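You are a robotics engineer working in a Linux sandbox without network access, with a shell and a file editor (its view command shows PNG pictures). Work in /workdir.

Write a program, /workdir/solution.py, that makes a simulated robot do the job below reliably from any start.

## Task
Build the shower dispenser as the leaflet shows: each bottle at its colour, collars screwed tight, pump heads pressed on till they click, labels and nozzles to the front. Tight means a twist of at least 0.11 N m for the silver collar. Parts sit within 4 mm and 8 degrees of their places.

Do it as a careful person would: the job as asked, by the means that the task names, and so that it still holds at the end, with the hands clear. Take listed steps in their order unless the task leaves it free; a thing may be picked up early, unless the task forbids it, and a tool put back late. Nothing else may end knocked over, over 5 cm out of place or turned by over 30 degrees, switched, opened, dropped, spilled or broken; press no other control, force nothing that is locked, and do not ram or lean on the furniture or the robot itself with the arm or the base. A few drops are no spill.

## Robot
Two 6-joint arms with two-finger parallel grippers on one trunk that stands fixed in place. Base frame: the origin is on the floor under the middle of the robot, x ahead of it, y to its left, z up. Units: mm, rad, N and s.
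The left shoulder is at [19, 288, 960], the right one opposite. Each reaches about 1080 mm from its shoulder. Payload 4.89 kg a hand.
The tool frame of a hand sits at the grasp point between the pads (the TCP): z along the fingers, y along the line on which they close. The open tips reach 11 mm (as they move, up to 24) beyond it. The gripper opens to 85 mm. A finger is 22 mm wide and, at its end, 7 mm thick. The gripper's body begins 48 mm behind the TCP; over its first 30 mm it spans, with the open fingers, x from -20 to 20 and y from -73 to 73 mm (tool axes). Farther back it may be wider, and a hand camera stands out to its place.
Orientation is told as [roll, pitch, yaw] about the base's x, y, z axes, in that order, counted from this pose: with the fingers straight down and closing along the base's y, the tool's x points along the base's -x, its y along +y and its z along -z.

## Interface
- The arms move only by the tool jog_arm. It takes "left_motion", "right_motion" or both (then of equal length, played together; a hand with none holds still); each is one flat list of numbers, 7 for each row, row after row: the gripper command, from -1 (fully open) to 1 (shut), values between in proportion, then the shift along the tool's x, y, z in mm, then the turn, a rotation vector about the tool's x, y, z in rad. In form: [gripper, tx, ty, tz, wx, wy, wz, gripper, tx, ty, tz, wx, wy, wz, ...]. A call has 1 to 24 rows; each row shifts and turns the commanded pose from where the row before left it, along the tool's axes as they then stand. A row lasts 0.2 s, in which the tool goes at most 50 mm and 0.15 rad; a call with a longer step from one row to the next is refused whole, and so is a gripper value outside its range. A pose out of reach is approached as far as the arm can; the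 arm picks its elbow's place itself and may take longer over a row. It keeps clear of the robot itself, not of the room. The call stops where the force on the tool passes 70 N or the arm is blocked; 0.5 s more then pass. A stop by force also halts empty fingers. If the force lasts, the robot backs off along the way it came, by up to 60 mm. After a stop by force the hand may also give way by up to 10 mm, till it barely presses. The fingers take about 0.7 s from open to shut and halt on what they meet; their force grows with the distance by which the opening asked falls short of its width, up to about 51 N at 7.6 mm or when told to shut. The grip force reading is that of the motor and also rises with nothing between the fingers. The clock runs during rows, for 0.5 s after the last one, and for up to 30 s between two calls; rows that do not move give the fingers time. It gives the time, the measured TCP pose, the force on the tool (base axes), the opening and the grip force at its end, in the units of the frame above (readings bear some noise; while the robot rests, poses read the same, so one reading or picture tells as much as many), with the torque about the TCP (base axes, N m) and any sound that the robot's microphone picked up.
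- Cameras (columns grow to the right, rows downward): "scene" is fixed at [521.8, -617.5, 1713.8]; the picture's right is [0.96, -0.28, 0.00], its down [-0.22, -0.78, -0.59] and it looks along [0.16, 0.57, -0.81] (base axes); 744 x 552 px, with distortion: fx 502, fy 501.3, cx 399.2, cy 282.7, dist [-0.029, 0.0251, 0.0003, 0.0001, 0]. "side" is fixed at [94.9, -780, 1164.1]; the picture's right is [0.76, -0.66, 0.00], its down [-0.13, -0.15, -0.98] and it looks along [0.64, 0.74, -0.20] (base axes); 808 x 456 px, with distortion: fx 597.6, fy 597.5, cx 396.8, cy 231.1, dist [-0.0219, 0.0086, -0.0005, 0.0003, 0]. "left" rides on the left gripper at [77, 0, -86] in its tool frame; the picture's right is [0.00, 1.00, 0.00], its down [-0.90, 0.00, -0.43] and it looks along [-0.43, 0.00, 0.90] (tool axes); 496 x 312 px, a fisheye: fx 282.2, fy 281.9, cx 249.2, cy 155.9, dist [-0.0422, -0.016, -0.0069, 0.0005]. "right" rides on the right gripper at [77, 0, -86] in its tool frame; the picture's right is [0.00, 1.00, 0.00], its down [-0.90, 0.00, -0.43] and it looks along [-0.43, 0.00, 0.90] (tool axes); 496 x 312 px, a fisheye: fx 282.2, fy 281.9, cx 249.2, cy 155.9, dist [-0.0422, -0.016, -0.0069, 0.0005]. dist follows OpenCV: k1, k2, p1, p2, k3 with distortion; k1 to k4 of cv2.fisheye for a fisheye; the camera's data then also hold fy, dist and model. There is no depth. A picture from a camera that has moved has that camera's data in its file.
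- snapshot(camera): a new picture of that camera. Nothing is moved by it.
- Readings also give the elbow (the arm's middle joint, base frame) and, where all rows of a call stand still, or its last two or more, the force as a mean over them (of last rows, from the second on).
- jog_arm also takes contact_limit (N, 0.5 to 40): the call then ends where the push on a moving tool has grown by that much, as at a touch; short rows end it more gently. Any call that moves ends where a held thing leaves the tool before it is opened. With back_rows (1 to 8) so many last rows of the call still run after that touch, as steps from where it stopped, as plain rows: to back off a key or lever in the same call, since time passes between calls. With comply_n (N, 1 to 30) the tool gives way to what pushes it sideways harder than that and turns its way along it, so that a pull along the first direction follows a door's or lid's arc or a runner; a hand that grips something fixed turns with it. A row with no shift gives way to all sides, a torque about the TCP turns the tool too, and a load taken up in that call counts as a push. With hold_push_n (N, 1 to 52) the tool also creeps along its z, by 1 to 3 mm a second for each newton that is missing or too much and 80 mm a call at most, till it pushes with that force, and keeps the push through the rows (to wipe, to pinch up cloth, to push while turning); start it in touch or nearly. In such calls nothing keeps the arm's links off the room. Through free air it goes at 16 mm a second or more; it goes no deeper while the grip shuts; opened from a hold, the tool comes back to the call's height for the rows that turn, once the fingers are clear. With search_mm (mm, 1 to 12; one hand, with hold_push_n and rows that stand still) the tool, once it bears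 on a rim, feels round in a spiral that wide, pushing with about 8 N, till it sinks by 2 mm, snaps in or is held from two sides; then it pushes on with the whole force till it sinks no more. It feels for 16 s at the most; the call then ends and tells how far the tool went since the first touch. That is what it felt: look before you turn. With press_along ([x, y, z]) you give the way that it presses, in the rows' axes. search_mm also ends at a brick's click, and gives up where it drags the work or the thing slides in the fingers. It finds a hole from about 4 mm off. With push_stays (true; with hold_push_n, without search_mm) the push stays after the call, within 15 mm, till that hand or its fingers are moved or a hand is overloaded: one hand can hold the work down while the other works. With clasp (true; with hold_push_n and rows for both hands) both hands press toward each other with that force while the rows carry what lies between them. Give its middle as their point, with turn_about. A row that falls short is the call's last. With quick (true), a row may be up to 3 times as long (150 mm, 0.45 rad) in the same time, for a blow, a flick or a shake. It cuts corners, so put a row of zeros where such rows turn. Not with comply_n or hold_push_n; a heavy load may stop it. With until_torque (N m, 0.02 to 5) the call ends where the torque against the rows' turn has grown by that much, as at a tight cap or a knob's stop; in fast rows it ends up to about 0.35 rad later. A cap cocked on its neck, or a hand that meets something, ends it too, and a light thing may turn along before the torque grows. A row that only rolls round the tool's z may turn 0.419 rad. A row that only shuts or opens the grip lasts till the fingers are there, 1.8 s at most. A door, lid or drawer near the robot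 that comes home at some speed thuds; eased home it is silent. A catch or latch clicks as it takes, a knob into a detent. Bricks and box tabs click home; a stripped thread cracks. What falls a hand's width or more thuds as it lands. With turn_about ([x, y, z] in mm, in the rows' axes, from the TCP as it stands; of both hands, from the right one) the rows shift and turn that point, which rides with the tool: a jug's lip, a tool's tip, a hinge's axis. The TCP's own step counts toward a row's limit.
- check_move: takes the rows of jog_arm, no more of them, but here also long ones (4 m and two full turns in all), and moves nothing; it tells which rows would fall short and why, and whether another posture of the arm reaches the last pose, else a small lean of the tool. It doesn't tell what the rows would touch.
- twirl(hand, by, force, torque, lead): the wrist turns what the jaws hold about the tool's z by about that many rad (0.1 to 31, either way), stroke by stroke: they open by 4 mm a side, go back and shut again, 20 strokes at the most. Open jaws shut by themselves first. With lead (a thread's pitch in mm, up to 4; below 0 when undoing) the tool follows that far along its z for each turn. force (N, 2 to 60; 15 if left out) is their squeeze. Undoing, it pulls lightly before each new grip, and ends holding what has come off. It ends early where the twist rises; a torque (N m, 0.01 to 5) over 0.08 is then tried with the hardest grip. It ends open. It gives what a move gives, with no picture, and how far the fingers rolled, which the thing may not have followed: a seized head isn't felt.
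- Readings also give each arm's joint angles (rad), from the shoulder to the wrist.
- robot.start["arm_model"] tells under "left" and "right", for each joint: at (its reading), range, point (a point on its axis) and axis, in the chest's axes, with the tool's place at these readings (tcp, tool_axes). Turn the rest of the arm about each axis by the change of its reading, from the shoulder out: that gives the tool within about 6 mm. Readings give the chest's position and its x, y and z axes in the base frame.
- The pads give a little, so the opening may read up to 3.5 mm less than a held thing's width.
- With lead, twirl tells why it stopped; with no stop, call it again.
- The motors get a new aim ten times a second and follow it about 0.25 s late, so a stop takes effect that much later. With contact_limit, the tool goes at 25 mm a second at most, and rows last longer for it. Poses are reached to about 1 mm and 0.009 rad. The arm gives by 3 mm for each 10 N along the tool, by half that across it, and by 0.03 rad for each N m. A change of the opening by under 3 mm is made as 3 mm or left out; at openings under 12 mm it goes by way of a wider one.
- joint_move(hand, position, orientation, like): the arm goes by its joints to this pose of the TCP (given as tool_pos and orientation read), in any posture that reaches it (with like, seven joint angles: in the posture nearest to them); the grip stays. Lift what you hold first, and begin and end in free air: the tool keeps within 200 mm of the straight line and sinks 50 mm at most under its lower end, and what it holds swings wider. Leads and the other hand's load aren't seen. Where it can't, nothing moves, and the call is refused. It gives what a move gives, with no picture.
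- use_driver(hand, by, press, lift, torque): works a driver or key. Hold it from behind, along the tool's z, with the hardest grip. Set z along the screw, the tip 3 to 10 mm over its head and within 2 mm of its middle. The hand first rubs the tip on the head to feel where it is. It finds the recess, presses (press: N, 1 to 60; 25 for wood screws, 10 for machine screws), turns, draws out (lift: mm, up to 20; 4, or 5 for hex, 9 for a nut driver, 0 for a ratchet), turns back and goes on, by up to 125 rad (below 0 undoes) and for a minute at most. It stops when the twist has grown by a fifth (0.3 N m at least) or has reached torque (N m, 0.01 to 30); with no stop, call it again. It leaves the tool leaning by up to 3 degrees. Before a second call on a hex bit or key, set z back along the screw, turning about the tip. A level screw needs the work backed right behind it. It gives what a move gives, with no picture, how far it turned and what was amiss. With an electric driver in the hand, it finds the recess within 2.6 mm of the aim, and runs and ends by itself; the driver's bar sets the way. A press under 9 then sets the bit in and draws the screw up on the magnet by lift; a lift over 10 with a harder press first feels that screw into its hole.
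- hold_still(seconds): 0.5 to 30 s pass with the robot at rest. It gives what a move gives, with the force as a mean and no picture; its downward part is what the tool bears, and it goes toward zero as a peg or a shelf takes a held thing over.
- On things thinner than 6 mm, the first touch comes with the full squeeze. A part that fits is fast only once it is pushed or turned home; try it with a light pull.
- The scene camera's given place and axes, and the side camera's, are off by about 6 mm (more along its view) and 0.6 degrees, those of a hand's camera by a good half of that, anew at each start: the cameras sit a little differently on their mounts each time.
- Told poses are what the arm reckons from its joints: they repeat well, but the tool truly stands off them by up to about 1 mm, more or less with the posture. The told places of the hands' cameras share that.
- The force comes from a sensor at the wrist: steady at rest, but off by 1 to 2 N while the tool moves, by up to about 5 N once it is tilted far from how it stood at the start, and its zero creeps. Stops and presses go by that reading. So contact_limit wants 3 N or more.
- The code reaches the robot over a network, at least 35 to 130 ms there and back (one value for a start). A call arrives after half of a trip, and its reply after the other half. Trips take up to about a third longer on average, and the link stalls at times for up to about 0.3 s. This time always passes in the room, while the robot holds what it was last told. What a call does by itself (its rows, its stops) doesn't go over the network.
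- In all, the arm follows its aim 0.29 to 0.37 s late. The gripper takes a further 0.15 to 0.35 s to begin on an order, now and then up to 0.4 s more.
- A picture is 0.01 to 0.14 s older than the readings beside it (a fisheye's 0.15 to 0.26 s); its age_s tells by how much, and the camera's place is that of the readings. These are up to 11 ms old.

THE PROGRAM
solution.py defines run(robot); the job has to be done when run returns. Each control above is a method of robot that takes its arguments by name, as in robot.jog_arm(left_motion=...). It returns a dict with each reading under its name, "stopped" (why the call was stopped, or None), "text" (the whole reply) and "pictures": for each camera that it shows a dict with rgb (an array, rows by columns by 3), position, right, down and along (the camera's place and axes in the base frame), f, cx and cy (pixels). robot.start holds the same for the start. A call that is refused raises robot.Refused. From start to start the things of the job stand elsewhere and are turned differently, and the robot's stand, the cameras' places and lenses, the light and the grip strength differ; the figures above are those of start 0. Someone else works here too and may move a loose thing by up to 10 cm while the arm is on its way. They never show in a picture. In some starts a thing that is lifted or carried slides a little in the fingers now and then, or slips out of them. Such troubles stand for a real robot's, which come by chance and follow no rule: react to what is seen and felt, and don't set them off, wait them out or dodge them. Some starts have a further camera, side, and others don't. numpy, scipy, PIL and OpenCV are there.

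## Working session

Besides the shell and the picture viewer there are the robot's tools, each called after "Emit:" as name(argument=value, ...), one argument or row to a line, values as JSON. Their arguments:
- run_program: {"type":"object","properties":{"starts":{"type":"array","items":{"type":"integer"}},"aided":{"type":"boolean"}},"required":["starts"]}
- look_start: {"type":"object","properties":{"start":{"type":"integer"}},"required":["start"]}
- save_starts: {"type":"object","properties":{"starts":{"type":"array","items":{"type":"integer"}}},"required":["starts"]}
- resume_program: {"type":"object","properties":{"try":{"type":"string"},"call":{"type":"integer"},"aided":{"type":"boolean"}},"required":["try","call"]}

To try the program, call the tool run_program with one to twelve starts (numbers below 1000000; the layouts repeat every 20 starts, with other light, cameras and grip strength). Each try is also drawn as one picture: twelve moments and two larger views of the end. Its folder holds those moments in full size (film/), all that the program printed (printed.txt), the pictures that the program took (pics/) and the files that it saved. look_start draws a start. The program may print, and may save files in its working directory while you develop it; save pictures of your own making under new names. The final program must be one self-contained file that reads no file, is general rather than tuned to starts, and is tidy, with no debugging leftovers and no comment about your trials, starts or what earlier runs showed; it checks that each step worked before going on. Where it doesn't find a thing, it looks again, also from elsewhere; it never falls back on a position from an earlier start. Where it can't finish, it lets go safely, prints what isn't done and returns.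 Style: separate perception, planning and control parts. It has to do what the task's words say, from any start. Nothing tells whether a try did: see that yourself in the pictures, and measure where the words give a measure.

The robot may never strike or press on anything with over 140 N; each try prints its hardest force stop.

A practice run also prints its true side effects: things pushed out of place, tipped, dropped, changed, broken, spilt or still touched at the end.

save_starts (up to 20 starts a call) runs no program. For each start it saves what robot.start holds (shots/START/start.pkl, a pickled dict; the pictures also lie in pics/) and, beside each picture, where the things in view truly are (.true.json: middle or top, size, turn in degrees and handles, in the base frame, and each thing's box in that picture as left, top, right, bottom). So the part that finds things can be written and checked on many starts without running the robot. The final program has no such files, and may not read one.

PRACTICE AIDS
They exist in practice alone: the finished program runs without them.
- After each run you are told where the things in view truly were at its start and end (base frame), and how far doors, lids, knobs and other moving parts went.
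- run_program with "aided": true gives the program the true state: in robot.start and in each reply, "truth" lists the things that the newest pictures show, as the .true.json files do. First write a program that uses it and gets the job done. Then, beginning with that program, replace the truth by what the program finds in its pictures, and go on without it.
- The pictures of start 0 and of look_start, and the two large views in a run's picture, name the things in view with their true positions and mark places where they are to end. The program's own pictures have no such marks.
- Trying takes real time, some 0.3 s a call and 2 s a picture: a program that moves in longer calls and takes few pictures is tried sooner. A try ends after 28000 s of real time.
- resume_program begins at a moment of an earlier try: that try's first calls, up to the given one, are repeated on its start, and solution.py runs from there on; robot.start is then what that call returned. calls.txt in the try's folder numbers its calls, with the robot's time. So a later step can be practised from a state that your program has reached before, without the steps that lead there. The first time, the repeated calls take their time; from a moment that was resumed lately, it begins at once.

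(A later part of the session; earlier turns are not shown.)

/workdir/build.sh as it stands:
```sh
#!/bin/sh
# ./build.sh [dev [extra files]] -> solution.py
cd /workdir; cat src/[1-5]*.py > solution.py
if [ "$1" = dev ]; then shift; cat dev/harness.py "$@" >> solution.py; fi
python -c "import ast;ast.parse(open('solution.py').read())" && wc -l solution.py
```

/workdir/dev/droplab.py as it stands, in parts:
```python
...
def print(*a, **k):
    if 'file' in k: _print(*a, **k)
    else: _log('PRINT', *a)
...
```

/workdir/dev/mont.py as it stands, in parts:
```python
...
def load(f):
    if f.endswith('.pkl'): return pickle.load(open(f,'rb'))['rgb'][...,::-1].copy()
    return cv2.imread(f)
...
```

Emit:
run_program(
  starts=[190,191,192,193,194,195,196,197,198,199],
  aided=false,
)

```text
start 190: the program ran to its end; ended at 772 s after 387 calls; force stops 0; side effects: none; picture: runs/029_start190/film.png
truly, at the start (base frame, mm): dispenser caddy middle [595.0, 100.0, 857.0], turned 120.0 degrees; green shampoo bottle middle [636.0, 332.0, 899.0], turned -86.0 degrees; white pump middle [643.0, -81.0, 906.0], turned -88.0 degrees; purple conditioner bottle middle [625.0, 492.0, 899.0], turned -86.0 degrees; white pump middle [647.0, -161.0, 906.0], turned -88.0 degrees; orange body wash bottle middle [630.0, 412.0, 899.0], turned -86.0 degrees; white pump middle [650.0, -241.0, 906.0], turned -88.0 degrees; black lock plate middle [541.0, 406.0, 857.0], turned -86.0 degrees; silver collar middle [586.0, -83.0, 855.0], turned -88.0 degrees; black pump head middle [526.0, -87.0, 856.0], turned 2.0 degrees; silver collar middle [590.0, -163.0, 855.0], turned -88.0 degrees; black pump head middle [530.0, -167.0, 856.0], turned 2.0 degrees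; silver collar middle [593.0, -243.0, 855.0], turned -88.0 degrees; black pump head middle [533.0, -247.0, 856.0], turned 2.0 degrees; pump board middle [585.0, -163.0, 878.0], turned -88.0 degrees; bottle board middle [590.0, 409.0, 846.0], turned -86.0 degrees
truly, at the end (base frame, mm): dispenser caddy middle [568.0, 123.0, 857.0], turned -90.0 degrees; green shampoo bottle middle [568.0, 184.0, 901.0], turned -92.0 degrees; white pump middle [568.0, 183.0, 921.0], turned -108.0 degrees; purple conditioner bottle middle [568.0, 124.0, 901.0], turned -93.0 degrees; white pump middle [567.0, 124.0, 921.0], turned -81.0 degrees; orange body wash bottle middle [568.0, 63.0, 901.0], turned -93.0 degrees; white pump middle [567.0, 64.0, 921.0], turned -91.0 degrees; black lock plate middle [568.0, 124.0, 935.0], turned -90.0 degrees; silver collar middle [568.0, 184.0, 950.0], turned -87.0 degrees; black pump head middle [556.0, 183.0, 978.0], turned -90.0 degrees; silver collar middle [568.0, 124.0, 950.0], turned -75.0 degrees; black pump head middle [556.0, 124.0, 978.0], turned -89.0 degrees; silver collar middle [568.0, 63.0, 950.0], turned -89.0 degrees; black pump head middle [556.0, 63.0, 978.0], turned -90.0 degrees; bottle board middle [591.0, 409.0, 846.0], turned -86.0 degrees; UV steriliser start button middle [744.0, 400.0, 868.0], slid to -0.0 (shut 0.0, open 2.0)
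truly, parts that move: wax pot's bail turns from 0 (shut) to 180 (open) degrees: -0 at the start, -0 to -0 on the way, -0 at the end; UV steriliser start button slides from 0 (shut) to 2 (open) mm: -0 at the start, -0 to -0 on the way, -0 at the end; make-up drawer slides from 0 (shut) to 360 (open) mm: 0 at the start, 0 to 0 on the way, 0 at the end; UV steriliser lid turns from 0 (shut) to 105 (open) degrees: -0 at the start, -0 to -0 on the way, -0 at the end; heated roller set switch turns from 0 (shut) to 14 (open) degrees: -0 at the start, -0 to -0 on the way, -0 at the end; nail drawer slides from 0 (shut) to 360 (open) mm: 0 at the start, 0 to 0 on the way, 0 at the end
The dispenser is built.

start 191: the program ran to its end; ended at 770 s after 383 calls; force stops 0; side effects: none; picture: runs/029_start191/film.png
truly, at the start (base frame, mm): dispenser caddy middle [641.0, 120.0, 857.0], turned 141.0 degrees; green shampoo bottle middle [674.0, 316.0, 899.0], turned -91.0 degrees; white pump middle [699.0, -52.0, 906.0], turned -88.0 degrees; purple conditioner bottle middle [675.0, 476.0, 899.0], turned -91.0 degrees; white pump middle [703.0, -132.0, 906.0], turned -88.0 degrees; orange body wash bottle middle [675.0, 396.0, 899.0], turned -91.0 degrees; white pump middle [706.0, -212.0, 906.0], turned -88.0 degrees; black lock plate middle [585.0, 396.0, 857.0], turned -91.0 degrees; silver collar middle [642.0, -55.0, 855.0], turned -88.0 degrees; black pump head middle [583.0, -58.0, 856.0], turned 2.0 degrees; silver collar middle [646.0, -135.0, 855.0], turned -88.0 degrees; black pump head middle [584.0, -120.0, 856.0], turned 14.0 degrees; silver collar middle [649.0, -214.0, 855.0], turned -88.0 degrees; black pump head middle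 [576.0, -215.0, 856.0], turned 167.0 degrees; bottle board middle [635.0, 396.0, 846.0], turned -91.0 degrees; UV steriliser start button middle [794.0, 400.0, 868.0], slid to -0.0 (shut 0.0, open 2.0)
truly, at the end (base frame, mm): dispenser caddy middle [607.0, 123.0, 857.0], turned -90.0 degrees; green shampoo bottle middle [607.0, 183.0, 901.0], turned -91.0 degrees; white pump middle [607.0, 184.0, 921.0], turned -97.0 degrees; purple conditioner bottle middle [607.0, 124.0, 901.0], turned -90.0 degrees; white pump middle [607.0, 124.0, 921.0], turned -82.0 degrees; orange body wash bottle middle [608.0, 63.0, 901.0], turned -92.0 degrees; white pump middle [608.0, 63.0, 921.0], turned -84.0 degrees; black lock plate middle [606.0, 124.0, 935.0], turned -90.0 degrees; silver collar middle [607.0, 183.0, 950.0], turned -89.0 degrees; black pump head middle [596.0, 183.0, 978.0], turned -88.0 degrees; silver collar middle [607.0, 124.0, 950.0], turned -84.0 degrees; black pump head middle [596.0, 124.0, 978.0], turned -89.0 degrees; silver collar middle [608.0, 63.0, 950.0], turned -87.0 degrees; black pump head middle [596.0, 63.0, 978.0], turned -88.0 degrees; bottle board middle [635.0, 396.0, 846.0], turned -91.0 degrees
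truly, parts that move: UV steriliser start button slides from 0 (shut) to 2 (open) mm: -0 at the start, -0 to -0 on the way, -0 at the end; wax pot's bail turns from 0 (shut) to 180 (open) degrees: -0 at the start, -0 to -0 on the way, -0 at the end; steamer nozzle turns from 0 (shut) to 30 (open) degrees: -0 at the start, -0 to -0 on the way, -0 at the end; nail drawer slides from 0 (shut) to 360 (open) mm: 0 at the start, 0 to 0 on the way, 0 at the end
The dispenser is built.

start 192: the program ran to its end; ended at 929 s after 445 calls; force stops 0; side effects: none; picture: runs/029_start192/film.png
truly, at the start (base frame, mm): dispenser caddy middle [630.0, 26.0, 857.0], turned 28.0 degrees; green shampoo bottle middle [672.0, 275.0, 899.0], turned -84.0 degrees; white pump middle [707.0, -130.0, 906.0], turned -94.0 degrees; purple conditioner bottle middle [671.0, 431.0, 899.0], turned 153.0 degrees; white pump middle [702.0, -210.0, 906.0], turned -94.0 degrees; orange body wash bottle middle [664.0, 354.0, 899.0], turned -84.0 degrees; white pump middle [697.0, -290.0, 906.0], turned -94.0 degrees; black lock plate middle [575.0, 346.0, 857.0], turned -84.0 degrees; silver collar middle [650.0, -127.0, 855.0], turned -94.0 degrees; black pump head middle [590.0, -124.0, 856.0], turned -4.0 degrees; silver collar middle [632.0, -184.0, 855.0], turned 43.0 degrees; black pump head middle [585.0, -204.0, 856.0], turned -4.0 degrees; silver collar middle [640.0, -287.0, 855.0], turned -94.0 degrees; black pump head middle [556.0, -290.0, 856.0], turned -105.0 degrees; pump board middle [640.0, -206.0, 878.0], turned -94.0 degrees; bottle board middle [625.0, 350.0, 846.0], turned -84.0 degrees
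truly, at the end (base frame, mm): dispenser caddy middle [561.0, 46.0, 857.0], turned -90.0 degrees; green shampoo bottle middle [562.0, 106.0, 901.0], turned -93.0 degrees; white pump middle [561.0, 106.0, 921.0], turned -123.0 degrees; purple conditioner bottle middle [561.0, 46.0, 901.0], turned -92.0 degrees; white pump middle [561.0, 47.0, 921.0], turned -97.0 degrees; orange body wash bottle middle [561.0, -14.0, 901.0], turned -93.0 degrees; white pump middle [561.0, -14.0, 921.0], turned -97.0 degrees; black lock plate middle [561.0, 47.0, 935.0], turned -91.0 degrees; silver collar middle [562.0, 106.0, 950.0], turned -127.0 degrees; black pump head middle [550.0, 106.0, 978.0], turned -89.0 degrees; silver collar middle [561.0, 46.0, 950.0], turned 75.0 degrees; black pump head middle [550.0, 46.0, 978.0], turned -89.0 degrees; silver collar middle [561.0, -14.0, 950.0], turned -92.0 degrees; black pump head middle [550.0, -14.0, 978.0], turned -89.0 degrees; bottle board middle [625.0, 350.0, 846.0], turned -84.0 degrees
truly, parts that move: wax pot's bail turns from 0 (shut) to 180 (open) degrees: -0 at the start, -0 to -0 on the way, -0 at the end; make-up drawer slides from 0 (shut) to 360 (open) mm: 0 at the start, 0 to 0 on the way, 0 at the end; UV steriliser start button slides from 0 (shut) to 2 (open) mm: -0 at the start, -0 to -0 on the way, -0 at the end; UV steriliser lid turns from 0 (shut) to 105 (open) degrees: -0 at the start, -0 to -0 on the way, -0 at the end; nail drawer slides from 0 (shut) to 360 (open) mm: 0 at the start, 0 to 0 on the way, 0 at the end
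Starting anew: the purple bottle slipped out of the fingers.
Starting anew: the lock plate slipped out of the fingers.
Sliding the caddy aside to make room.
The dispenser is built.

start 193: the program ran to its end; ended at 770 s after 392 calls; force stops 0; side effects: none; picture: runs/029_start193/film.png
truly, at the start (base frame, mm): dispenser caddy middle [591.0, 15.0, 857.0], turned 167.0 degrees; green shampoo bottle middle [622.0, 160.0, 899.0], turned -85.0 degrees; white pump middle [642.0, -200.0, 906.0], turned -94.0 degrees; purple conditioner bottle middle [607.0, 337.0, 899.0], turned -174.0 degrees; white pump middle [637.0, -280.0, 906.0], turned -94.0 degrees; orange body wash bottle middle [630.0, 255.0, 899.0], turned 28.0 degrees; white pump middle [632.0, -360.0, 906.0], turned -94.0 degrees; black lock plate middle [525.0, 231.0, 857.0], turned -85.0 degrees; silver collar middle [586.0, -196.0, 855.0], turned -94.0 degrees; black pump head middle [526.0, -193.0, 856.0], turned -4.0 degrees; silver collar middle [580.0, -276.0, 855.0], turned -94.0 degrees; black pump head middle [520.0, -273.0, 856.0], turned -4.0 degrees; silver collar middle [575.0, -356.0, 855.0], turned -94.0 degrees; black pump head middle [515.0, -353.0, 856.0], turned -4.0 degrees; wax pot's bail middle [775.0, -480.0, 899.0], turned to -0.0 degrees (shut 0.0, open 180.0); wax pot middle [810.0, -480.0, 871.0], turned -90.0 degrees
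truly, at the end (base frame, mm): dispenser caddy middle [556.0, -19.0, 857.0], turned -90.0 degrees; green shampoo bottle middle [556.0, 41.0, 901.0], turned -92.0 degrees; white pump middle [556.0, 42.0, 921.0], turned -80.0 degrees; purple conditioner bottle middle [555.0, -18.0, 901.0], turned -91.0 degrees; white pump middle [555.0, -19.0, 921.0], turned -94.0 degrees; orange body wash bottle middle [556.0, -79.0, 901.0], turned -93.0 degrees; white pump middle [555.0, -79.0, 921.0], turned -99.0 degrees; black lock plate middle [555.0, -18.0, 935.0], turned -91.0 degrees; silver collar middle [556.0, 41.0, 950.0], turned -95.0 degrees; black pump head middle [544.0, 42.0, 978.0], turned -87.0 degrees; silver collar middle [555.0, -18.0, 950.0], turned -91.0 degrees; black pump head middle [543.0, -19.0, 978.0], turned -87.0 degrees; silver collar middle [556.0, -79.0, 950.0], turned -93.0 degrees; black pump head middle [544.0, -80.0, 978.0], turned -87.0 degrees; pump board middle [575.0, -275.0, 878.0], turned -94.0 degrees; wax pot's bail middle [775.0, -480.0, 899.0], turned to -0.0 degrees (shut 0.0, open 180.0)
truly, parts that move: wax pot's bail turns from 0 (shut) to 180 (open) degrees: -0 at the start, -0 to -0 on the way, -0 at the end; UV steriliser start button slides from 0 (shut) to 2 (open) mm: -0 at the start, -0 to -0 on the way, -0 at the end; UV steriliser lid turns from 0 (shut) to 105 (open) degrees: -0 at the start, -0 to -0 on the way, -0 at the end; steamer nozzle turns from 0 (shut) to 30 (open) degrees: -0 at the start, -0 to -0 on the way, -0 at the end; nail drawer slides from 0 (shut) to 360 (open) mm: 0 at the start, 0 to 0 on the way, 0 at the end
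The dispenser is built.

start 194: the program ran to its end; ended at 776 s after 390 calls; force stops 0; side effects: none; picture: runs/029_start194/film.png
truly, at the start (base frame, mm): dispenser caddy middle [684.0, -26.0, 857.0], turned 47.0 degrees; green shampoo bottle middle [724.0, 190.0, 899.0], turned -94.0 degrees; white pump middle [754.0, -227.0, 906.0], turned -93.0 degrees; purple conditioner bottle middle [718.0, 364.0, 899.0], turned 59.0 degrees; white pump middle [749.0, -307.0, 906.0], turned -93.0 degrees; orange body wash bottle middle [729.0, 270.0, 899.0], turned -94.0 degrees; white pump middle [744.0, -387.0, 906.0], turned -93.0 degrees; black lock plate middle [639.0, 276.0, 857.0], turned -94.0 degrees; silver collar middle [697.0, -223.0, 855.0], turned -93.0 degrees; black pump head middle [634.0, -219.0, 856.0], turned -165.0 degrees; silver collar middle [692.0, -303.0, 855.0], turned -93.0 degrees; black pump head middle [618.0, -287.0, 856.0], turned 176.0 degrees; silver collar middle [688.0, -383.0, 855.0], turned -93.0 degrees; black pump head middle [622.0, -377.0, 856.0], turned -141.0 degrees; pump board middle [687.0, -303.0, 878.0], turned -93.0 degrees; bottle board middle [689.0, 273.0, 846.0], turned -94.0 degrees
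truly, at the end (base frame, mm): dispenser caddy middle [669.0, -15.0, 857.0], turned -90.0 degrees; green shampoo bottle middle [670.0, 45.0, 901.0], turned -93.0 degrees; white pump middle [669.0, 45.0, 921.0], turned -94.0 degrees; purple conditioner bottle middle [669.0, -15.0, 901.0], turned -93.0 degrees; white pump middle [669.0, -15.0, 921.0], turned -98.0 degrees; orange body wash bottle middle [669.0, -75.0, 901.0], turned -93.0 degrees; white pump middle [669.0, -76.0, 921.0], turned -93.0 degrees; black lock plate middle [668.0, -14.0, 935.0], turned -91.0 degrees; silver collar middle [670.0, 45.0, 950.0], turned -92.0 degrees; black pump head middle [658.0, 45.0, 978.0], turned -89.0 degrees; silver collar middle [669.0, -15.0, 950.0], turned -93.0 degrees; black pump head middle [658.0, -76.0, 978.0], turned -89.0 degrees; silver collar middle [669.0, -75.0, 950.0], turned -95.0 degrees; black pump head middle [658.0, -15.0, 978.0], turned -88.0 degrees; pump board middle [683.0, -305.0, 878.0], turned -93.0 degrees
truly, parts that move: wax pot's bail turns from 0 (shut) to 180 (open) degrees: -0 at the start, -0 to -0 on the way, -0 at the end; make-up drawer slides from 0 (shut) to 360 (open) mm: 0 at the start, 0 to 0 on the way, 0 at the end; UV steriliser start button slides from 0 (shut) to 2 (open) mm: -0 at the start, -0 to -0 on the way, -0 at the end; UV steriliser lid turns from 0 (shut) to 105 (open) degrees: -0 at the start, -0 to -0 on the way, -0 at the end; nail drawer slides from 0 (shut) to 360 (open) mm: 0 at the start, 0 to 0 on the way, 0 at the end
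The dispenser is built.

start 195: the program ran to its end; ended at 759 s after 391 calls; force stops 0; side effects: none; picture: runs/029_start195/film.png
truly, at the start (base frame, mm): dispenser caddy middle [681.0, -18.0, 857.0], turned -113.0 degrees; green shampoo bottle middle [721.0, 183.0, 899.0], turned -86.0 degrees; white pump middle [755.0, -213.0, 906.0], turned -93.0 degrees; purple conditioner bottle middle [709.0, 342.0, 899.0], turned -86.0 degrees; white pump middle [750.0, -293.0, 906.0], turned -93.0 degrees; orange body wash bottle middle [715.0, 263.0, 899.0], turned -86.0 degrees; white pump middle [745.0, -372.0, 906.0], turned -93.0 degrees; black lock plate middle [625.0, 256.0, 857.0], turned -86.0 degrees; silver collar middle [698.0, -209.0, 855.0], turned -93.0 degrees; black pump head middle [638.0, -207.0, 856.0], turned -3.0 degrees; silver collar middle [693.0, -289.0, 855.0], turned -93.0 degrees; black pump head middle [633.0, -287.0, 856.0], turned -3.0 degrees; silver collar middle [688.0, -369.0, 855.0], turned -93.0 degrees; black pump head middle [628.0, -366.0, 856.0], turned -3.0 degrees; pump board middle [688.0, -289.0, 878.0], turned -93.0 degrees; bottle board middle [675.0, 260.0, 846.0], turned -86.0 degrees
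truly, at the end (base frame, mm): dispenser caddy middle [662.0, -14.0, 857.0], turned -90.0 degrees; green shampoo bottle middle [662.0, 46.0, 901.0], turned -92.0 degrees; white pump middle [662.0, 47.0, 921.0], turned -96.0 degrees; purple conditioner bottle middle [662.0, -14.0, 901.0], turned -92.0 degrees; white pump middle [661.0, -14.0, 921.0], turned -111.0 degrees; orange body wash bottle middle [661.0, -74.0, 901.0], turned -93.0 degrees; white pump middle [661.0, -74.0, 921.0], turned -92.0 degrees; black lock plate middle [661.0, -14.0, 935.0], turned -91.0 degrees; silver collar middle [662.0, 46.0, 950.0], turned -95.0 degrees; black pump head middle [651.0, 46.0, 978.0], turned -89.0 degrees; silver collar middle [662.0, -14.0, 950.0], turned -96.0 degrees; black pump head middle [650.0, -14.0, 978.0], turned -89.0 degrees; silver collar middle [661.0, -74.0, 950.0], turned -92.0 degrees; black pump head middle [650.0, -74.0, 978.0], turned -89.0 degrees; pump board middle [688.0, -289.0, 878.0], turned -93.0 degrees
truly, parts that move: wax pot's bail turns from 0 (shut) to 180 (open) degrees: -0 at the start, -0 to -0 on the way, -0 at the end; make-up drawer slides from 0 (shut) to 360 (open) mm: 0 at the start, 0 to 0 on the way, 0 at the end; UV steriliser start button slides from 0 (shut) to 2 (open) mm: -0 at the start, -0 to -0 on the way, -0 at the end; steamer nozzle turns from 0 (shut) to 30 (open) degrees: -0 at the start, -0 to -0 on the way, -0 at the end; nail drawer slides from 0 (shut) to 360 (open) mm: 0 at the start, 0 to 0 on the way, 0 at the end
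The dispenser is built.

start 196: the program ran to its end; ended at 829 s after 425 calls; force stops 0; side effects: none; picture: runs/029_start196/film.png
truly, at the start (base frame, mm): dispenser caddy middle [681.0, -61.0, 857.0], turned -34.0 degrees; green shampoo bottle middle [736.0, 168.0, 899.0], turned -83.0 degrees; white pump middle [758.0, -234.0, 906.0], turned -86.0 degrees; purple conditioner bottle middle [716.0, 327.0, 899.0], turned -83.0 degrees; white pump middle [763.0, -314.0, 906.0], turned -86.0 degrees; orange body wash bottle middle [726.0, 248.0, 899.0], turned -83.0 degrees; white pump middle [769.0, -394.0, 906.0], turned -86.0 degrees; black lock plate middle [637.0, 237.0, 857.0], turned -83.0 degrees; silver collar middle [701.0, -238.0, 855.0], turned -86.0 degrees; black pump head middle [641.0, -243.0, 856.0], turned 4.0 degrees; silver collar middle [707.0, -318.0, 855.0], turned -86.0 degrees; black pump head middle [647.0, -321.0, 856.0], turned 111.0 degrees; silver collar middle [712.0, -397.0, 855.0], turned -86.0 degrees; black pump head middle [633.0, -410.0, 856.0], turned -138.0 degrees; pump board middle [702.0, -318.0, 878.0], turned -86.0 degrees; wax pot's bail middle [875.0, -480.0, 899.0], turned to -0.0 degrees (shut 0.0, open 180.0)
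truly, at the end (base frame, mm): dispenser caddy middle [675.0, -38.0, 857.0], turned -90.0 degrees; green shampoo bottle middle [675.0, 22.0, 901.0], turned -88.0 degrees; white pump middle [675.0, 22.0, 921.0], turned -77.0 degrees; purple conditioner bottle middle [675.0, -38.0, 901.0], turned -90.0 degrees; white pump middle [676.0, -38.0, 921.0], turned -84.0 degrees; orange body wash bottle middle [675.0, -98.0, 901.0], turned -92.0 degrees; white pump middle [675.0, -97.0, 921.0], turned -94.0 degrees; black lock plate middle [676.0, -37.0, 935.0], turned -91.0 degrees; silver collar middle [675.0, 22.0, 950.0], turned -82.0 degrees; black pump head middle [664.0, 22.0, 978.0], turned -88.0 degrees; silver collar middle [675.0, -38.0, 950.0], turned -84.0 degrees; black pump head middle [665.0, -38.0, 978.0], turned -88.0 degrees; silver collar middle [675.0, -98.0, 950.0], turned -89.0 degrees; black pump head middle [664.0, -97.0, 978.0], turned -90.0 degrees; pump board middle [697.0, -324.0, 878.0], turned -86.0 degrees
truly, parts that move: wax pot's bail turns from 0 (shut) to 180 (open) degrees: -0 at the start, -0 to -0 on the way, -0 at the end; make-up drawer slides from 0 (shut) to 360 (open) mm: 0 at the start, 0 to 0 on the way, 0 at the end; UV steriliser start button slides from 0 (shut) to 2 (open) mm: -0 at the start, -0 to -0 on the way, -0 at the end; steamer nozzle turns from 0 (shut) to 30 (open) degrees: -0 at the start, -0 to -0 on the way, -0 at the end; nail drawer slides from 0 (shut) to 360 (open) mm: 0 at the start, 0 to 0 on the way, 0 at the end
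Turning a nozzle to the front.
Turning a nozzle to the front.
The dispenser is built.

start 197: the program ran to its end; ended at 768 s after 388 calls; force stops 0; side effects: none; picture: runs/029_start197/film.png
truly, at the start (base frame, mm): dispenser caddy middle [680.0, 73.0, 857.0], turned -75.0 degrees; green shampoo bottle middle [731.0, 290.0, 899.0], turned -92.0 degrees; white pump middle [747.0, -115.0, 906.0], turned -90.0 degrees; purple conditioner bottle middle [737.0, 450.0, 899.0], turned -92.0 degrees; white pump middle [747.0, -195.0, 906.0], turned -90.0 degrees; orange body wash bottle middle [734.0, 370.0, 899.0], turned -92.0 degrees; white pump middle [747.0, -275.0, 906.0], turned -90.0 degrees; black lock plate middle [644.0, 373.0, 857.0], turned -92.0 degrees; silver collar middle [690.0, -116.0, 855.0], turned -90.0 degrees; black pump head middle [630.0, -117.0, 856.0], turned 0.0 degrees; silver collar middle [690.0, -196.0, 855.0], turned -90.0 degrees; black pump head middle [630.0, -197.0, 856.0], turned 0.0 degrees; silver collar middle [690.0, -276.0, 855.0], turned -90.0 degrees; black pump head middle [623.0, -268.0, 856.0], turned 67.0 degrees; bottle board middle [694.0, 371.0, 846.0], turned -92.0 degrees; UV steriliser start button middle [844.0, 350.0, 868.0], slid to -0.0 (shut 0.0, open 2.0)
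truly, at the end (base frame, mm): dispenser caddy middle [660.0, 70.0, 857.0], turned -90.0 degrees; green shampoo bottle middle [660.0, 130.0, 901.0], turned -93.0 degrees; white pump middle [659.0, 130.0, 921.0], turned -96.0 degrees; purple conditioner bottle middle [660.0, 71.0, 901.0], turned -92.0 degrees; white pump middle [660.0, 70.0, 921.0], turned -93.0 degrees; orange body wash bottle middle [660.0, 11.0, 901.0], turned -91.0 degrees; white pump middle [659.0, 10.0, 921.0], turned -90.0 degrees; black lock plate middle [659.0, 71.0, 935.0], turned -90.0 degrees; silver collar middle [660.0, 130.0, 950.0], turned -88.0 degrees; black pump head middle [648.0, 130.0, 978.0], turned -89.0 degrees; silver collar middle [660.0, 71.0, 950.0], turned -93.0 degrees; black pump head middle [649.0, 70.0, 978.0], turned -89.0 degrees; silver collar middle [660.0, 11.0, 950.0], turned -87.0 degrees; black pump head middle [648.0, 10.0, 978.0], turned -89.0 degrees; bottle board middle [694.0, 371.0, 846.0], turned -92.0 degrees
truly, parts that move: UV steriliser start button slides from 0 (shut) to 2 (open) mm: -0 at the start, -0 to -0 on the way, -0 at the end; wax pot's bail turns from 0 (shut) to 180 (open) degrees: -0 at the start, -0 to -0 on the way, -0 at the end; UV steriliser lid turns from 0 (shut) to 105 (open) degrees: -0 at the start, -0 to -0 on the way, -0 at the end; steamer nozzle turns from 0 (shut) to 30 (open) degrees: -0 at the start, -0 to -0 on the way, -0 at the end; nail drawer slides from 0 (shut) to 360 (open) mm: 0 at the start, 0 to 0 on the way, 0 at the end
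The dispenser is built.

start 198: the program ran to its end; ended at 800 s after 400 calls; force stops 0; side effects: none; picture: runs/029_start198/film.png
truly, at the start (base frame, mm): dispenser caddy middle [755.0, 138.0, 857.0], turned -81.0 degrees; green shampoo bottle middle [773.0, 315.0, 899.0], turned -92.0 degrees; white pump middle [790.0, -61.0, 906.0], turned -85.0 degrees; purple conditioner bottle middle [796.0, 473.0, 899.0], turned 150.0 degrees; white pump middle [797.0, -141.0, 906.0], turned -85.0 degrees; orange body wash bottle middle [775.0, 395.0, 899.0], turned -92.0 degrees; white pump middle [804.0, -220.0, 906.0], turned -85.0 degrees; black lock plate middle [686.0, 398.0, 857.0], turned -92.0 degrees; silver collar middle [733.0, -66.0, 855.0], turned -85.0 degrees; black pump head middle [678.0, -65.0, 856.0], turned -60.0 degrees; silver collar middle [740.0, -146.0, 855.0], turned -85.0 degrees; black pump head middle [681.0, -152.0, 856.0], turned 5.0 degrees; silver collar middle [748.0, -225.0, 855.0], turned -85.0 degrees; black pump head middle [693.0, -241.0, 856.0], turned -105.0 degrees; pump board middle [735.0, -146.0, 878.0], turned -85.0 degrees; bottle board middle [736.0, 396.0, 846.0], turned -92.0 degrees
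truly, at the end (base frame, mm): dispenser caddy middle [666.0, 105.0, 857.0], turned -90.0 degrees; green shampoo bottle middle [666.0, 165.0, 901.0], turned -93.0 degrees; white pump middle [667.0, 165.0, 921.0], turned -98.0 degrees; purple conditioner bottle middle [666.0, 105.0, 901.0], turned -93.0 degrees; white pump middle [666.0, 105.0, 921.0], turned -93.0 degrees; orange body wash bottle middle [666.0, 45.0, 901.0], turned -92.0 degrees; white pump middle [666.0, 45.0, 921.0], turned -81.0 degrees; black lock plate middle [665.0, 106.0, 935.0], turned -90.0 degrees; silver collar middle [666.0, 165.0, 950.0], turned -87.0 degrees; black pump head middle [655.0, 165.0, 978.0], turned -89.0 degrees; silver collar middle [666.0, 105.0, 950.0], turned -86.0 degrees; black pump head middle [655.0, 105.0, 978.0], turned -89.0 degrees; silver collar middle [666.0, 45.0, 950.0], turned -82.0 degrees; black pump head middle [655.0, 44.0, 978.0], turned -89.0 degrees; bottle board middle [735.0, 396.0, 846.0], turned -92.0 degrees
truly, parts that move: wax pot's bail turns from 0 (shut) to 180 (open) degrees: -0 at the start, -0 to -0 on the way, -0 at the end; make-up drawer slides from 0 (shut) to 360 (open) mm: 0 at the start, 0 to 0 on the way, 0 at the end; UV steriliser start button slides from 0 (shut) to 2 (open) mm: -0 at the start, -0 to -0 on the way, -0 at the end; UV steriliser lid turns from 0 (shut) to 105 (open) degrees: -0 at the start, -0 to -0 on the way, -0 at the end; steamer nozzle turns from 0 (shut) to 30 (open) degrees: -0 at the start, -0 to -0 on the way, -0 at the end; nail drawer slides from 0 (shut) to 360 (open) mm: 0 at the start, 0 to 0 on the way, 0 at the end
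The purple bottle did not go home.
The dispenser is built.

start 199: the program ran to its end; ended at 780 s after 384 calls; force stops 0; side effects: none; picture: runs/029_start199/film.png
truly, at the start (base frame, mm): dispenser caddy middle [639.0, 24.0, 857.0], turned 65.0 degrees; green shampoo bottle middle [675.0, 223.0, 899.0], turned -84.0 degrees; white pump middle [711.0, -159.0, 906.0], turned -90.0 degrees; purple conditioner bottle middle [640.0, 392.0, 899.0], turned 130.0 degrees; white pump middle [710.0, -239.0, 906.0], turned -90.0 degrees; orange body wash bottle middle [667.0, 302.0, 899.0], turned -84.0 degrees; white pump middle [710.0, -319.0, 906.0], turned -90.0 degrees; black lock plate middle [577.0, 293.0, 857.0], turned -84.0 degrees; silver collar middle [654.0, -159.0, 855.0], turned -90.0 degrees; black pump head middle [594.0, -160.0, 856.0], turned 0.0 degrees; silver collar middle [653.0, -239.0, 855.0], turned -90.0 degrees; black pump head middle [593.0, -240.0, 856.0], turned 0.0 degrees; silver collar middle [653.0, -319.0, 855.0], turned -90.0 degrees; black pump head middle [593.0, -320.0, 856.0], turned 0.0 degrees; pump board middle [648.0, -239.0, 878.0], turned -90.0 degrees; bottle board middle [627.0, 298.0, 846.0], turned -84.0 degrees
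truly, at the end (base frame, mm): dispenser caddy middle [619.0, 30.0, 857.0], turned -90.0 degrees; green shampoo bottle middle [619.0, 90.0, 901.0], turned -93.0 degrees; white pump middle [619.0, 90.0, 921.0], turned -98.0 degrees; purple conditioner bottle middle [619.0, 30.0, 901.0], turned -92.0 degrees; white pump middle [619.0, 30.0, 921.0], turned -94.0 degrees; orange body wash bottle middle [619.0, -30.0, 901.0], turned -93.0 degrees; white pump middle [618.0, -30.0, 921.0], turned -90.0 degrees; black lock plate middle [618.0, 30.0, 935.0], turned -90.0 degrees; silver collar middle [619.0, 90.0, 950.0], turned -88.0 degrees; black pump head middle [607.0, 90.0, 978.0], turned -88.0 degrees; silver collar middle [619.0, 30.0, 950.0], turned -99.0 degrees; black pump head middle [607.0, 29.0, 978.0], turned -89.0 degrees; silver collar middle [619.0, -30.0, 950.0], turned -90.0 degrees; black pump head middle [607.0, -30.0, 978.0], turned -89.0 degrees; bottle board middle [627.0, 298.0, 846.0], turned -84.0 degrees
truly, parts that move: wax pot's bail turns from 0 (shut) to 180 (open) degrees: -0 at the start, -0 to -0 on the way, -0 at the end; UV steriliser start button slides from 0 (shut) to 2 (open) mm: -0 at the start, -0 to -0 on the way, -0 at the end; UV steriliser lid turns from 0 (shut) to 105 (open) degrees: -0 at the start, -0 to -0 on the way, -0 at the end; steamer nozzle turns from 0 (shut) to 30 (open) degrees: -0 at the start, -0 to -0 on the way, -0 at the end; nail drawer slides from 0 (shut) to 360 (open) mm: 0 at the start, 0 to 0 on the way, 0 at the end
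The dispenser is built.
```

```bash
cd /workdir; ls runs/029_start196/pics | wc -l; ls runs/029_start196/pics | tail -30 | tr '\n' ' '; head -c 600 runs/029_start196/pics/$(ls runs/029_start196/pics | grep json | tail -1)
```

```text
152
292_right.json 292_right.png 329_right.json 329_right.png 333_right.json 333_right.png 336_right.json 336_right.png 365_right.json 365_right.png 368_right.json 368_right.png 371_right.json 371_right.png 375_right.json 375_right.png 399_right.json 399_right.png 402_right.json 402_right.png 406_right.json 406_right.png 409_right.json 409_right.png 435_right.json 435_right.png 454_right.json 454_right.png 474_right.json 474_right.png {"position": [675.0, -19.7, 1122.8], "right": [1.0, 0.0015, -0.0028], "down": [0.0025, -0.9018, 0.432], "along": [-0.0018, -0.432, -0.9018], "f": 282.2, "cx": 249.2, "cy": 155.9, "fy": 281.9, "dist": [-0.0422, -0.016, -0.0069, 0.0005], "model": "fisheye", "age_s": 0.19}
```

View /workdir/runs/029_start192/film.png

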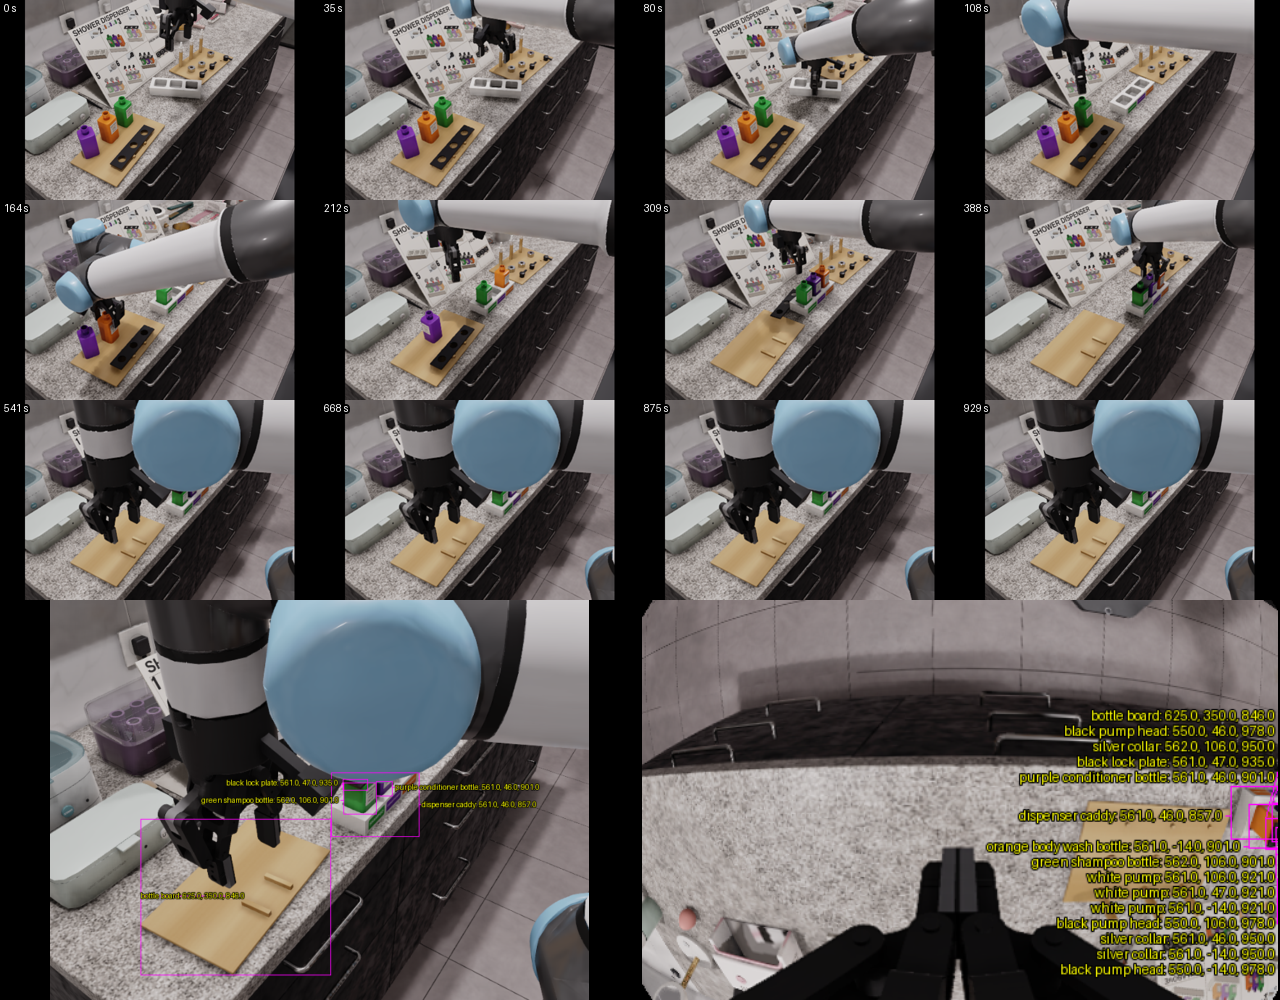

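```bash
cd /workdir && ./build.sh dev
```

```text
2213 solution.py
```

Emit:
run_program(
  starts=[185,196],
  aided=true,
)

```text
start 185: the program ran to its end; ended at 812 s after 413 calls; force stops 0; side effects: none; picture: runs/030_start185/film.png
truly, at the start (base frame, mm): dispenser caddy middle [578.0, 23.0, 857.0], turned -76.0 degrees; green shampoo bottle middle [628.0, 208.0, 899.0], turned -85.0 degrees; white pump middle [643.0, -182.0, 906.0], turned -87.0 degrees; purple conditioner bottle middle [614.0, 367.0, 899.0], turned -85.0 degrees; white pump middle [646.0, -262.0, 906.0], turned -87.0 degrees; orange body wash bottle middle [621.0, 287.0, 899.0], turned -85.0 degrees; white pump middle [650.0, -342.0, 906.0], turned -87.0 degrees; black lock plate middle [531.0, 280.0, 857.0], turned -85.0 degrees; silver collar middle [586.0, -185.0, 855.0], turned -87.0 degrees; black pump head middle [526.0, -189.0, 856.0], turned 3.0 degrees; silver collar middle [590.0, -265.0, 855.0], turned -87.0 degrees; black pump head middle [510.0, -264.0, 856.0], turned -31.0 degrees; silver collar middle [593.0, -345.0, 855.0], turned -87.0 degrees; black pump head middle [533.0, -348.0, 856.0], turned 3.0 degrees; pump board middle [585.0, -265.0, 878.0], turned -87.0 degrees; bottle board middle [581.0, 284.0, 846.0], turned -85.0 degrees
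truly, at the end (base frame, mm): dispenser caddy middle [563.0, 10.0, 857.0], turned -90.0 degrees; green shampoo bottle middle [563.0, 70.0, 901.0], turned -92.0 degrees; white pump middle [562.0, 70.0, 921.0], turned -105.0 degrees; purple conditioner bottle middle [563.0, 11.0, 901.0], turned -93.0 degrees; white pump middle [563.0, 11.0, 921.0], turned -85.0 degrees; orange body wash bottle middle [563.0, -50.0, 901.0], turned -91.0 degrees; white pump middle [563.0, -50.0, 921.0], turned -89.0 degrees; black lock plate middle [562.0, 11.0, 935.0], turned -90.0 degrees; silver collar middle [563.0, 70.0, 950.0], turned -93.0 degrees; black pump head middle [551.0, 70.0, 978.0], turned -89.0 degrees; silver collar middle [563.0, 11.0, 950.0], turned -93.0 degrees; black pump head middle [551.0, -50.0, 978.0], turned -91.0 degrees; silver collar middle [563.0, -50.0, 950.0], turned -88.0 degrees; black pump head middle [552.0, 10.0, 978.0], turned -87.0 degrees; bottle board middle [581.0, 284.0, 846.0], turned -85.0 degrees; pump board middle [584.0, -265.0, 878.0], turned -88.0 degrees
truly, parts that move: UV steriliser start button slides from 0 (shut) to 2 (open) mm: -0 at the start, -0 to -0 on the way, -0 at the end; wax pot's bail turns from 0 (shut) to 180 (open) degrees: -0 at the start, -0 to -0 on the way, -0 at the end; heated roller set switch turns from 0 (shut) to 14 (open) degrees: -0 at the start, -0 to -0 on the way, -0 at the end; nail drawer slides from 0 (shut) to 360 (open) mm: 0 at the start, 0 to 0 on the way, 0 at the end
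The green bottle did not go home.
The dispenser is built.
t 812 pics 75 real 1216

start 196: the program ran to its end; ended at 779 s after 394 calls; force stops 0; side effects: none; picture: runs/030_start196/film.png
truly, at the start (base frame, mm): dispenser caddy middle [681.0, -61.0, 857.0], turned -34.0 degrees; green shampoo bottle middle [736.0, 168.0, 899.0], turned -83.0 degrees; white pump middle [758.0, -234.0, 906.0], turned -86.0 degrees; purple conditioner bottle middle [716.0, 327.0, 899.0], turned -83.0 degrees; white pump middle [763.0, -314.0, 906.0], turned -86.0 degrees; orange body wash bottle middle [726.0, 248.0, 899.0], turned -83.0 degrees; white pump middle [769.0, -394.0, 906.0], turned -86.0 degrees; black lock plate middle [637.0, 237.0, 857.0], turned -83.0 degrees; silver collar middle [701.0, -238.0, 855.0], turned -86.0 degrees; black pump head middle [641.0, -243.0, 856.0], turned 4.0 degrees; silver collar middle [707.0, -318.0, 855.0], turned -86.0 degrees; black pump head middle [647.0, -321.0, 856.0], turned 111.0 degrees; silver collar middle [712.0, -397.0, 855.0], turned -86.0 degrees; black pump head middle [633.0, -410.0, 856.0], turned -138.0 degrees; pump board middle [702.0, -318.0, 878.0], turned -86.0 degrees; wax pot's bail middle [875.0, -480.0, 899.0], turned to -0.0 degrees (shut 0.0, open 180.0)
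truly, at the end (base frame, mm): dispenser caddy middle [674.0, -37.0, 857.0], turned -90.0 degrees; green shampoo bottle middle [675.0, 23.0, 901.0], turned -93.0 degrees; white pump middle [675.0, 23.0, 921.0], turned -102.0 degrees; purple conditioner bottle middle [674.0, -37.0, 901.0], turned -93.0 degrees; white pump middle [674.0, -37.0, 921.0], turned -104.0 degrees; orange body wash bottle middle [674.0, -97.0, 901.0], turned -93.0 degrees; white pump middle [673.0, -96.0, 921.0], turned -88.0 degrees; black lock plate middle [673.0, -36.0, 935.0], turned -90.0 degrees; silver collar middle [675.0, 23.0, 950.0], turned -91.0 degrees; black pump head middle [663.0, 23.0, 978.0], turned -88.0 degrees; silver collar middle [674.0, -37.0, 950.0], turned -89.0 degrees; black pump head middle [663.0, -37.0, 978.0], turned -89.0 degrees; silver collar middle [674.0, -97.0, 950.0], turned -87.0 degrees; black pump head middle [662.0, -97.0, 978.0], turned -87.0 degrees; pump board middle [697.0, -323.0, 878.0], turned -86.0 degrees
truly, parts that move: wax pot's bail turns from 0 (shut) to 180 (open) degrees: -0 at the start, -0 to -0 on the way, -0 at the end; make-up drawer slides from 0 (shut) to 360 (open) mm: 0 at the start, 0 to 0 on the way, 0 at the end; UV steriliser start button slides from 0 (shut) to 2 (open) mm: -0 at the start, -0 to -0 on the way, -0 at the end; steamer nozzle turns from 0 (shut) to 30 (open) degrees: -0 at the start, -0 to -0 on the way, -0 at the end; nail drawer slides from 0 (shut) to 360 (open) mm: 0 at the start, 0 to 0 on the way, 0 at the end
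The dispenser is built.
t 779 pics 70 real 1198
```

```bash
cd /workdir && cp dev/sol_028.py solution.py && cat > dev/nudge.py <<'E'
import pickle,glob,sys,numpy as np
for r in sorted(glob.glob(f'/workdir/runs/{sys.argv[1]}_*')):
    last=None
    for f in sorted(glob.glob(r+'/*.pkl')):
        p=pickle.load(open(f,'rb'))
        b=[x for x in p['truth'] or [] if x['name']=='pump board']
        if b:
            c=np.array(b[0]['centre'][:2])
            if last is not None and np.linalg.norm(c-last[0])>0.9: print(r[-8:],last[1],'->',f.split('/')[-1][:-4],round(p['t']),(c-last[0]).round(1))
            last=c,f.split('/')[-1][:-4]+f' {p["t"]:.0f}s tool {p["tool"][:3,3].round()} w {p["w"]}'
E
python dev/nudge.py 030
```

```text
start185 073_fit_heads-take-close_in 767s tool [ 514. -255.  872.] w 40.6 -> 074_fit_heads-aim 773 [-1.  0.]
start196 068_fit_heads-take-close_in 733s tool [ 643. -418.  874.] w 40.5 -> 069_fit_heads-aim 739 [-5. -5.]
```

```bash
cd /workdir && ./build.sh && cmp solution.py dev/sol_028.py && echo same && grep -n -i -E "trial|debug|harness|pickle|open\(|truth|start [0-9]" solution.py
```

```text
2130 solution.py
same
```

Emit:
run_program(
  starts=[200,201],
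  aided=false,
)

```text
start 200: the program ran to its end; ended at 1060 s after 526 calls; force stops 0; side effects: none; picture: runs/031_start200/film.png
truly, at the start (base frame, mm): dispenser caddy middle [703.0, -110.0, 857.0], turned 138.0 degrees; green shampoo bottle middle [740.0, 135.0, 899.0], turned -84.0 degrees; white pump middle [747.0, -275.0, 906.0], turned -90.0 degrees; purple conditioner bottle middle [722.0, 294.0, 899.0], turned -84.0 degrees; white pump middle [747.0, -355.0, 906.0], turned -90.0 degrees; orange body wash bottle middle [719.0, 230.0, 899.0], turned 89.0 degrees; white pump middle [747.0, -435.0, 906.0], turned -90.0 degrees; black lock plate middle [641.0, 204.0, 857.0], turned -84.0 degrees; silver collar middle [690.0, -275.0, 855.0], turned -90.0 degrees; black pump head middle [628.0, -295.0, 856.0], turned -6.0 degrees; silver collar middle [690.0, -355.0, 855.0], turned -90.0 degrees; black pump head middle [630.0, -356.0, 856.0], turned 0.0 degrees; silver collar middle [690.0, -435.0, 855.0], turned -90.0 degrees; black pump head middle [630.0, -436.0, 856.0], turned 0.0 degrees; bottle board middle [691.0, 210.0, 846.0], turned -84.0 degrees; pump board middle [685.0, -355.0, 878.0], turned -90.0 degrees
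truly, at the end (base frame, mm): dispenser caddy middle [669.0, -74.0, 857.0], turned -90.0 degrees; green shampoo bottle middle [669.0, -14.0, 901.0], turned -92.0 degrees; white pump middle [668.0, -13.0, 921.0], turned -127.0 degrees; purple conditioner bottle middle [669.0, -74.0, 901.0], turned -92.0 degrees; white pump middle [669.0, -74.0, 921.0], turned -123.0 degrees; orange body wash bottle middle [669.0, -134.0, 901.0], turned -93.0 degrees; white pump middle [670.0, -134.0, 921.0], turned -87.0 degrees; black lock plate middle [668.0, -74.0, 935.0], turned -90.0 degrees; silver collar middle [669.0, -14.0, 950.0], turned -93.0 degrees; black pump head middle [657.0, -14.0, 978.0], turned -89.0 degrees; silver collar middle [669.0, -74.0, 950.0], turned -88.0 degrees; black pump head middle [657.0, -74.0, 978.0], turned -90.0 degrees; silver collar middle [669.0, -134.0, 950.0], turned -89.0 degrees; black pump head middle [659.0, -134.0, 978.0], turned -91.0 degrees; pump board middle [685.0, -355.0, 878.0], turned -90.0 degrees
truly, parts that move: UV steriliser start button slides from 0 (shut) to 2 (open) mm: -0 at the start, -0 to -0 on the way, -0 at the end; wax pot's bail turns from 0 (shut) to 180 (open) degrees: -0 at the start, -0 to -0 on the way, -0 at the end; make-up drawer slides from 0 (shut) to 360 (open) mm: 0 at the start, 0 to 0 on the way, 0 at the end; UV steriliser lid turns from 0 (shut) to 105 (open) degrees: -0 at the start, -0 to -0 on the way, -0 at the end; heated roller set switch turns from 0 (shut) to 14 (open) degrees: -0 at the start, -0 to -0 on the way, -0 at the end; nail drawer slides from 0 (shut) to 360 (open) mm: 0 at the start, 0 to 0 on the way, 0 at the end
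The green bottle did not go home.
The green bottle did not go home.
The green bottle did not go home.
Starting anew: the green bottle would not go home.
The green bottle did not go home.
Starting anew: the pump head is not where it was.
The dispenser is built.

start 201: the program ran to its end; ended at 744 s after 391 calls; force stops 0; side effects: none; picture: runs/031_start201/film.png
truly, at the start (base frame, mm): dispenser caddy middle [723.0, 110.0, 857.0], turned -96.0 degrees; green shampoo bottle middle [793.0, 347.0, 899.0], turned -89.0 degrees; white pump middle [807.0, -79.0, 906.0], turned -96.0 degrees; purple conditioner bottle middle [789.0, 507.0, 899.0], turned -89.0 degrees; white pump middle [799.0, -158.0, 906.0], turned -96.0 degrees; orange body wash bottle middle [791.0, 427.0, 899.0], turned -89.0 degrees; white pump middle [790.0, -238.0, 906.0], turned -96.0 degrees; black lock plate middle [701.0, 425.0, 857.0], turned -89.0 degrees; silver collar middle [751.0, -72.0, 855.0], turned -96.0 degrees; black pump head middle [691.0, -67.0, 856.0], turned -6.0 degrees; silver collar middle [742.0, -152.0, 855.0], turned -96.0 degrees; black pump head middle [682.0, -147.0, 856.0], turned -6.0 degrees; silver collar middle [733.0, -231.0, 855.0], turned -96.0 degrees; black pump head middle [673.0, -226.0, 856.0], turned -6.0 degrees; pump board middle [737.0, -151.0, 878.0], turned -96.0 degrees
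truly, at the end (base frame, mm): dispenser caddy middle [675.0, 98.0, 857.0], turned -90.0 degrees; green shampoo bottle middle [675.0, 158.0, 901.0], turned -93.0 degrees; white pump middle [675.0, 158.0, 921.0], turned -100.0 degrees; purple conditioner bottle middle [675.0, 98.0, 901.0], turned -93.0 degrees; white pump middle [676.0, 98.0, 921.0], turned -101.0 degrees; orange body wash bottle middle [675.0, 38.0, 901.0], turned -92.0 degrees; white pump middle [676.0, 38.0, 921.0], turned -103.0 degrees; black lock plate middle [675.0, 99.0, 935.0], turned -90.0 degrees; silver collar middle [675.0, 158.0, 950.0], turned -95.0 degrees; black pump head middle [664.0, 158.0, 978.0], turned -88.0 degrees; silver collar middle [675.0, 98.0, 950.0], turned -103.0 degrees; black pump head middle [664.0, 98.0, 978.0], turned -89.0 degrees; silver collar middle [675.0, 38.0, 950.0], turned -102.0 degrees; black pump head middle [665.0, 38.0, 978.0], turned -89.0 degrees; bottle board middle [751.0, 426.0, 846.0], turned -89.0 degrees
truly, parts that move: wax pot's bail turns from 0 (shut) to 180 (open) degrees: -0 at the start, -0 to -0 on the way, -0 at the end; UV steriliser start button slides from 0 (shut) to 2 (open) mm: -0 at the start, -0 to -0 on the way, -0 at the end; UV steriliser lid turns from 0 (shut) to 105 (open) degrees: -0 at the start, -0 to -0 on the way, -0 at the end; steamer nozzle turns from 0 (shut) to 30 (open) degrees: -0 at the start, -0 to -0 on the way, -0 at the end; nail drawer slides from 0 (shut) to 360 (open) mm: 0 at the start, 0 to 0 on the way, 0 at the end
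The dispenser is built.
```

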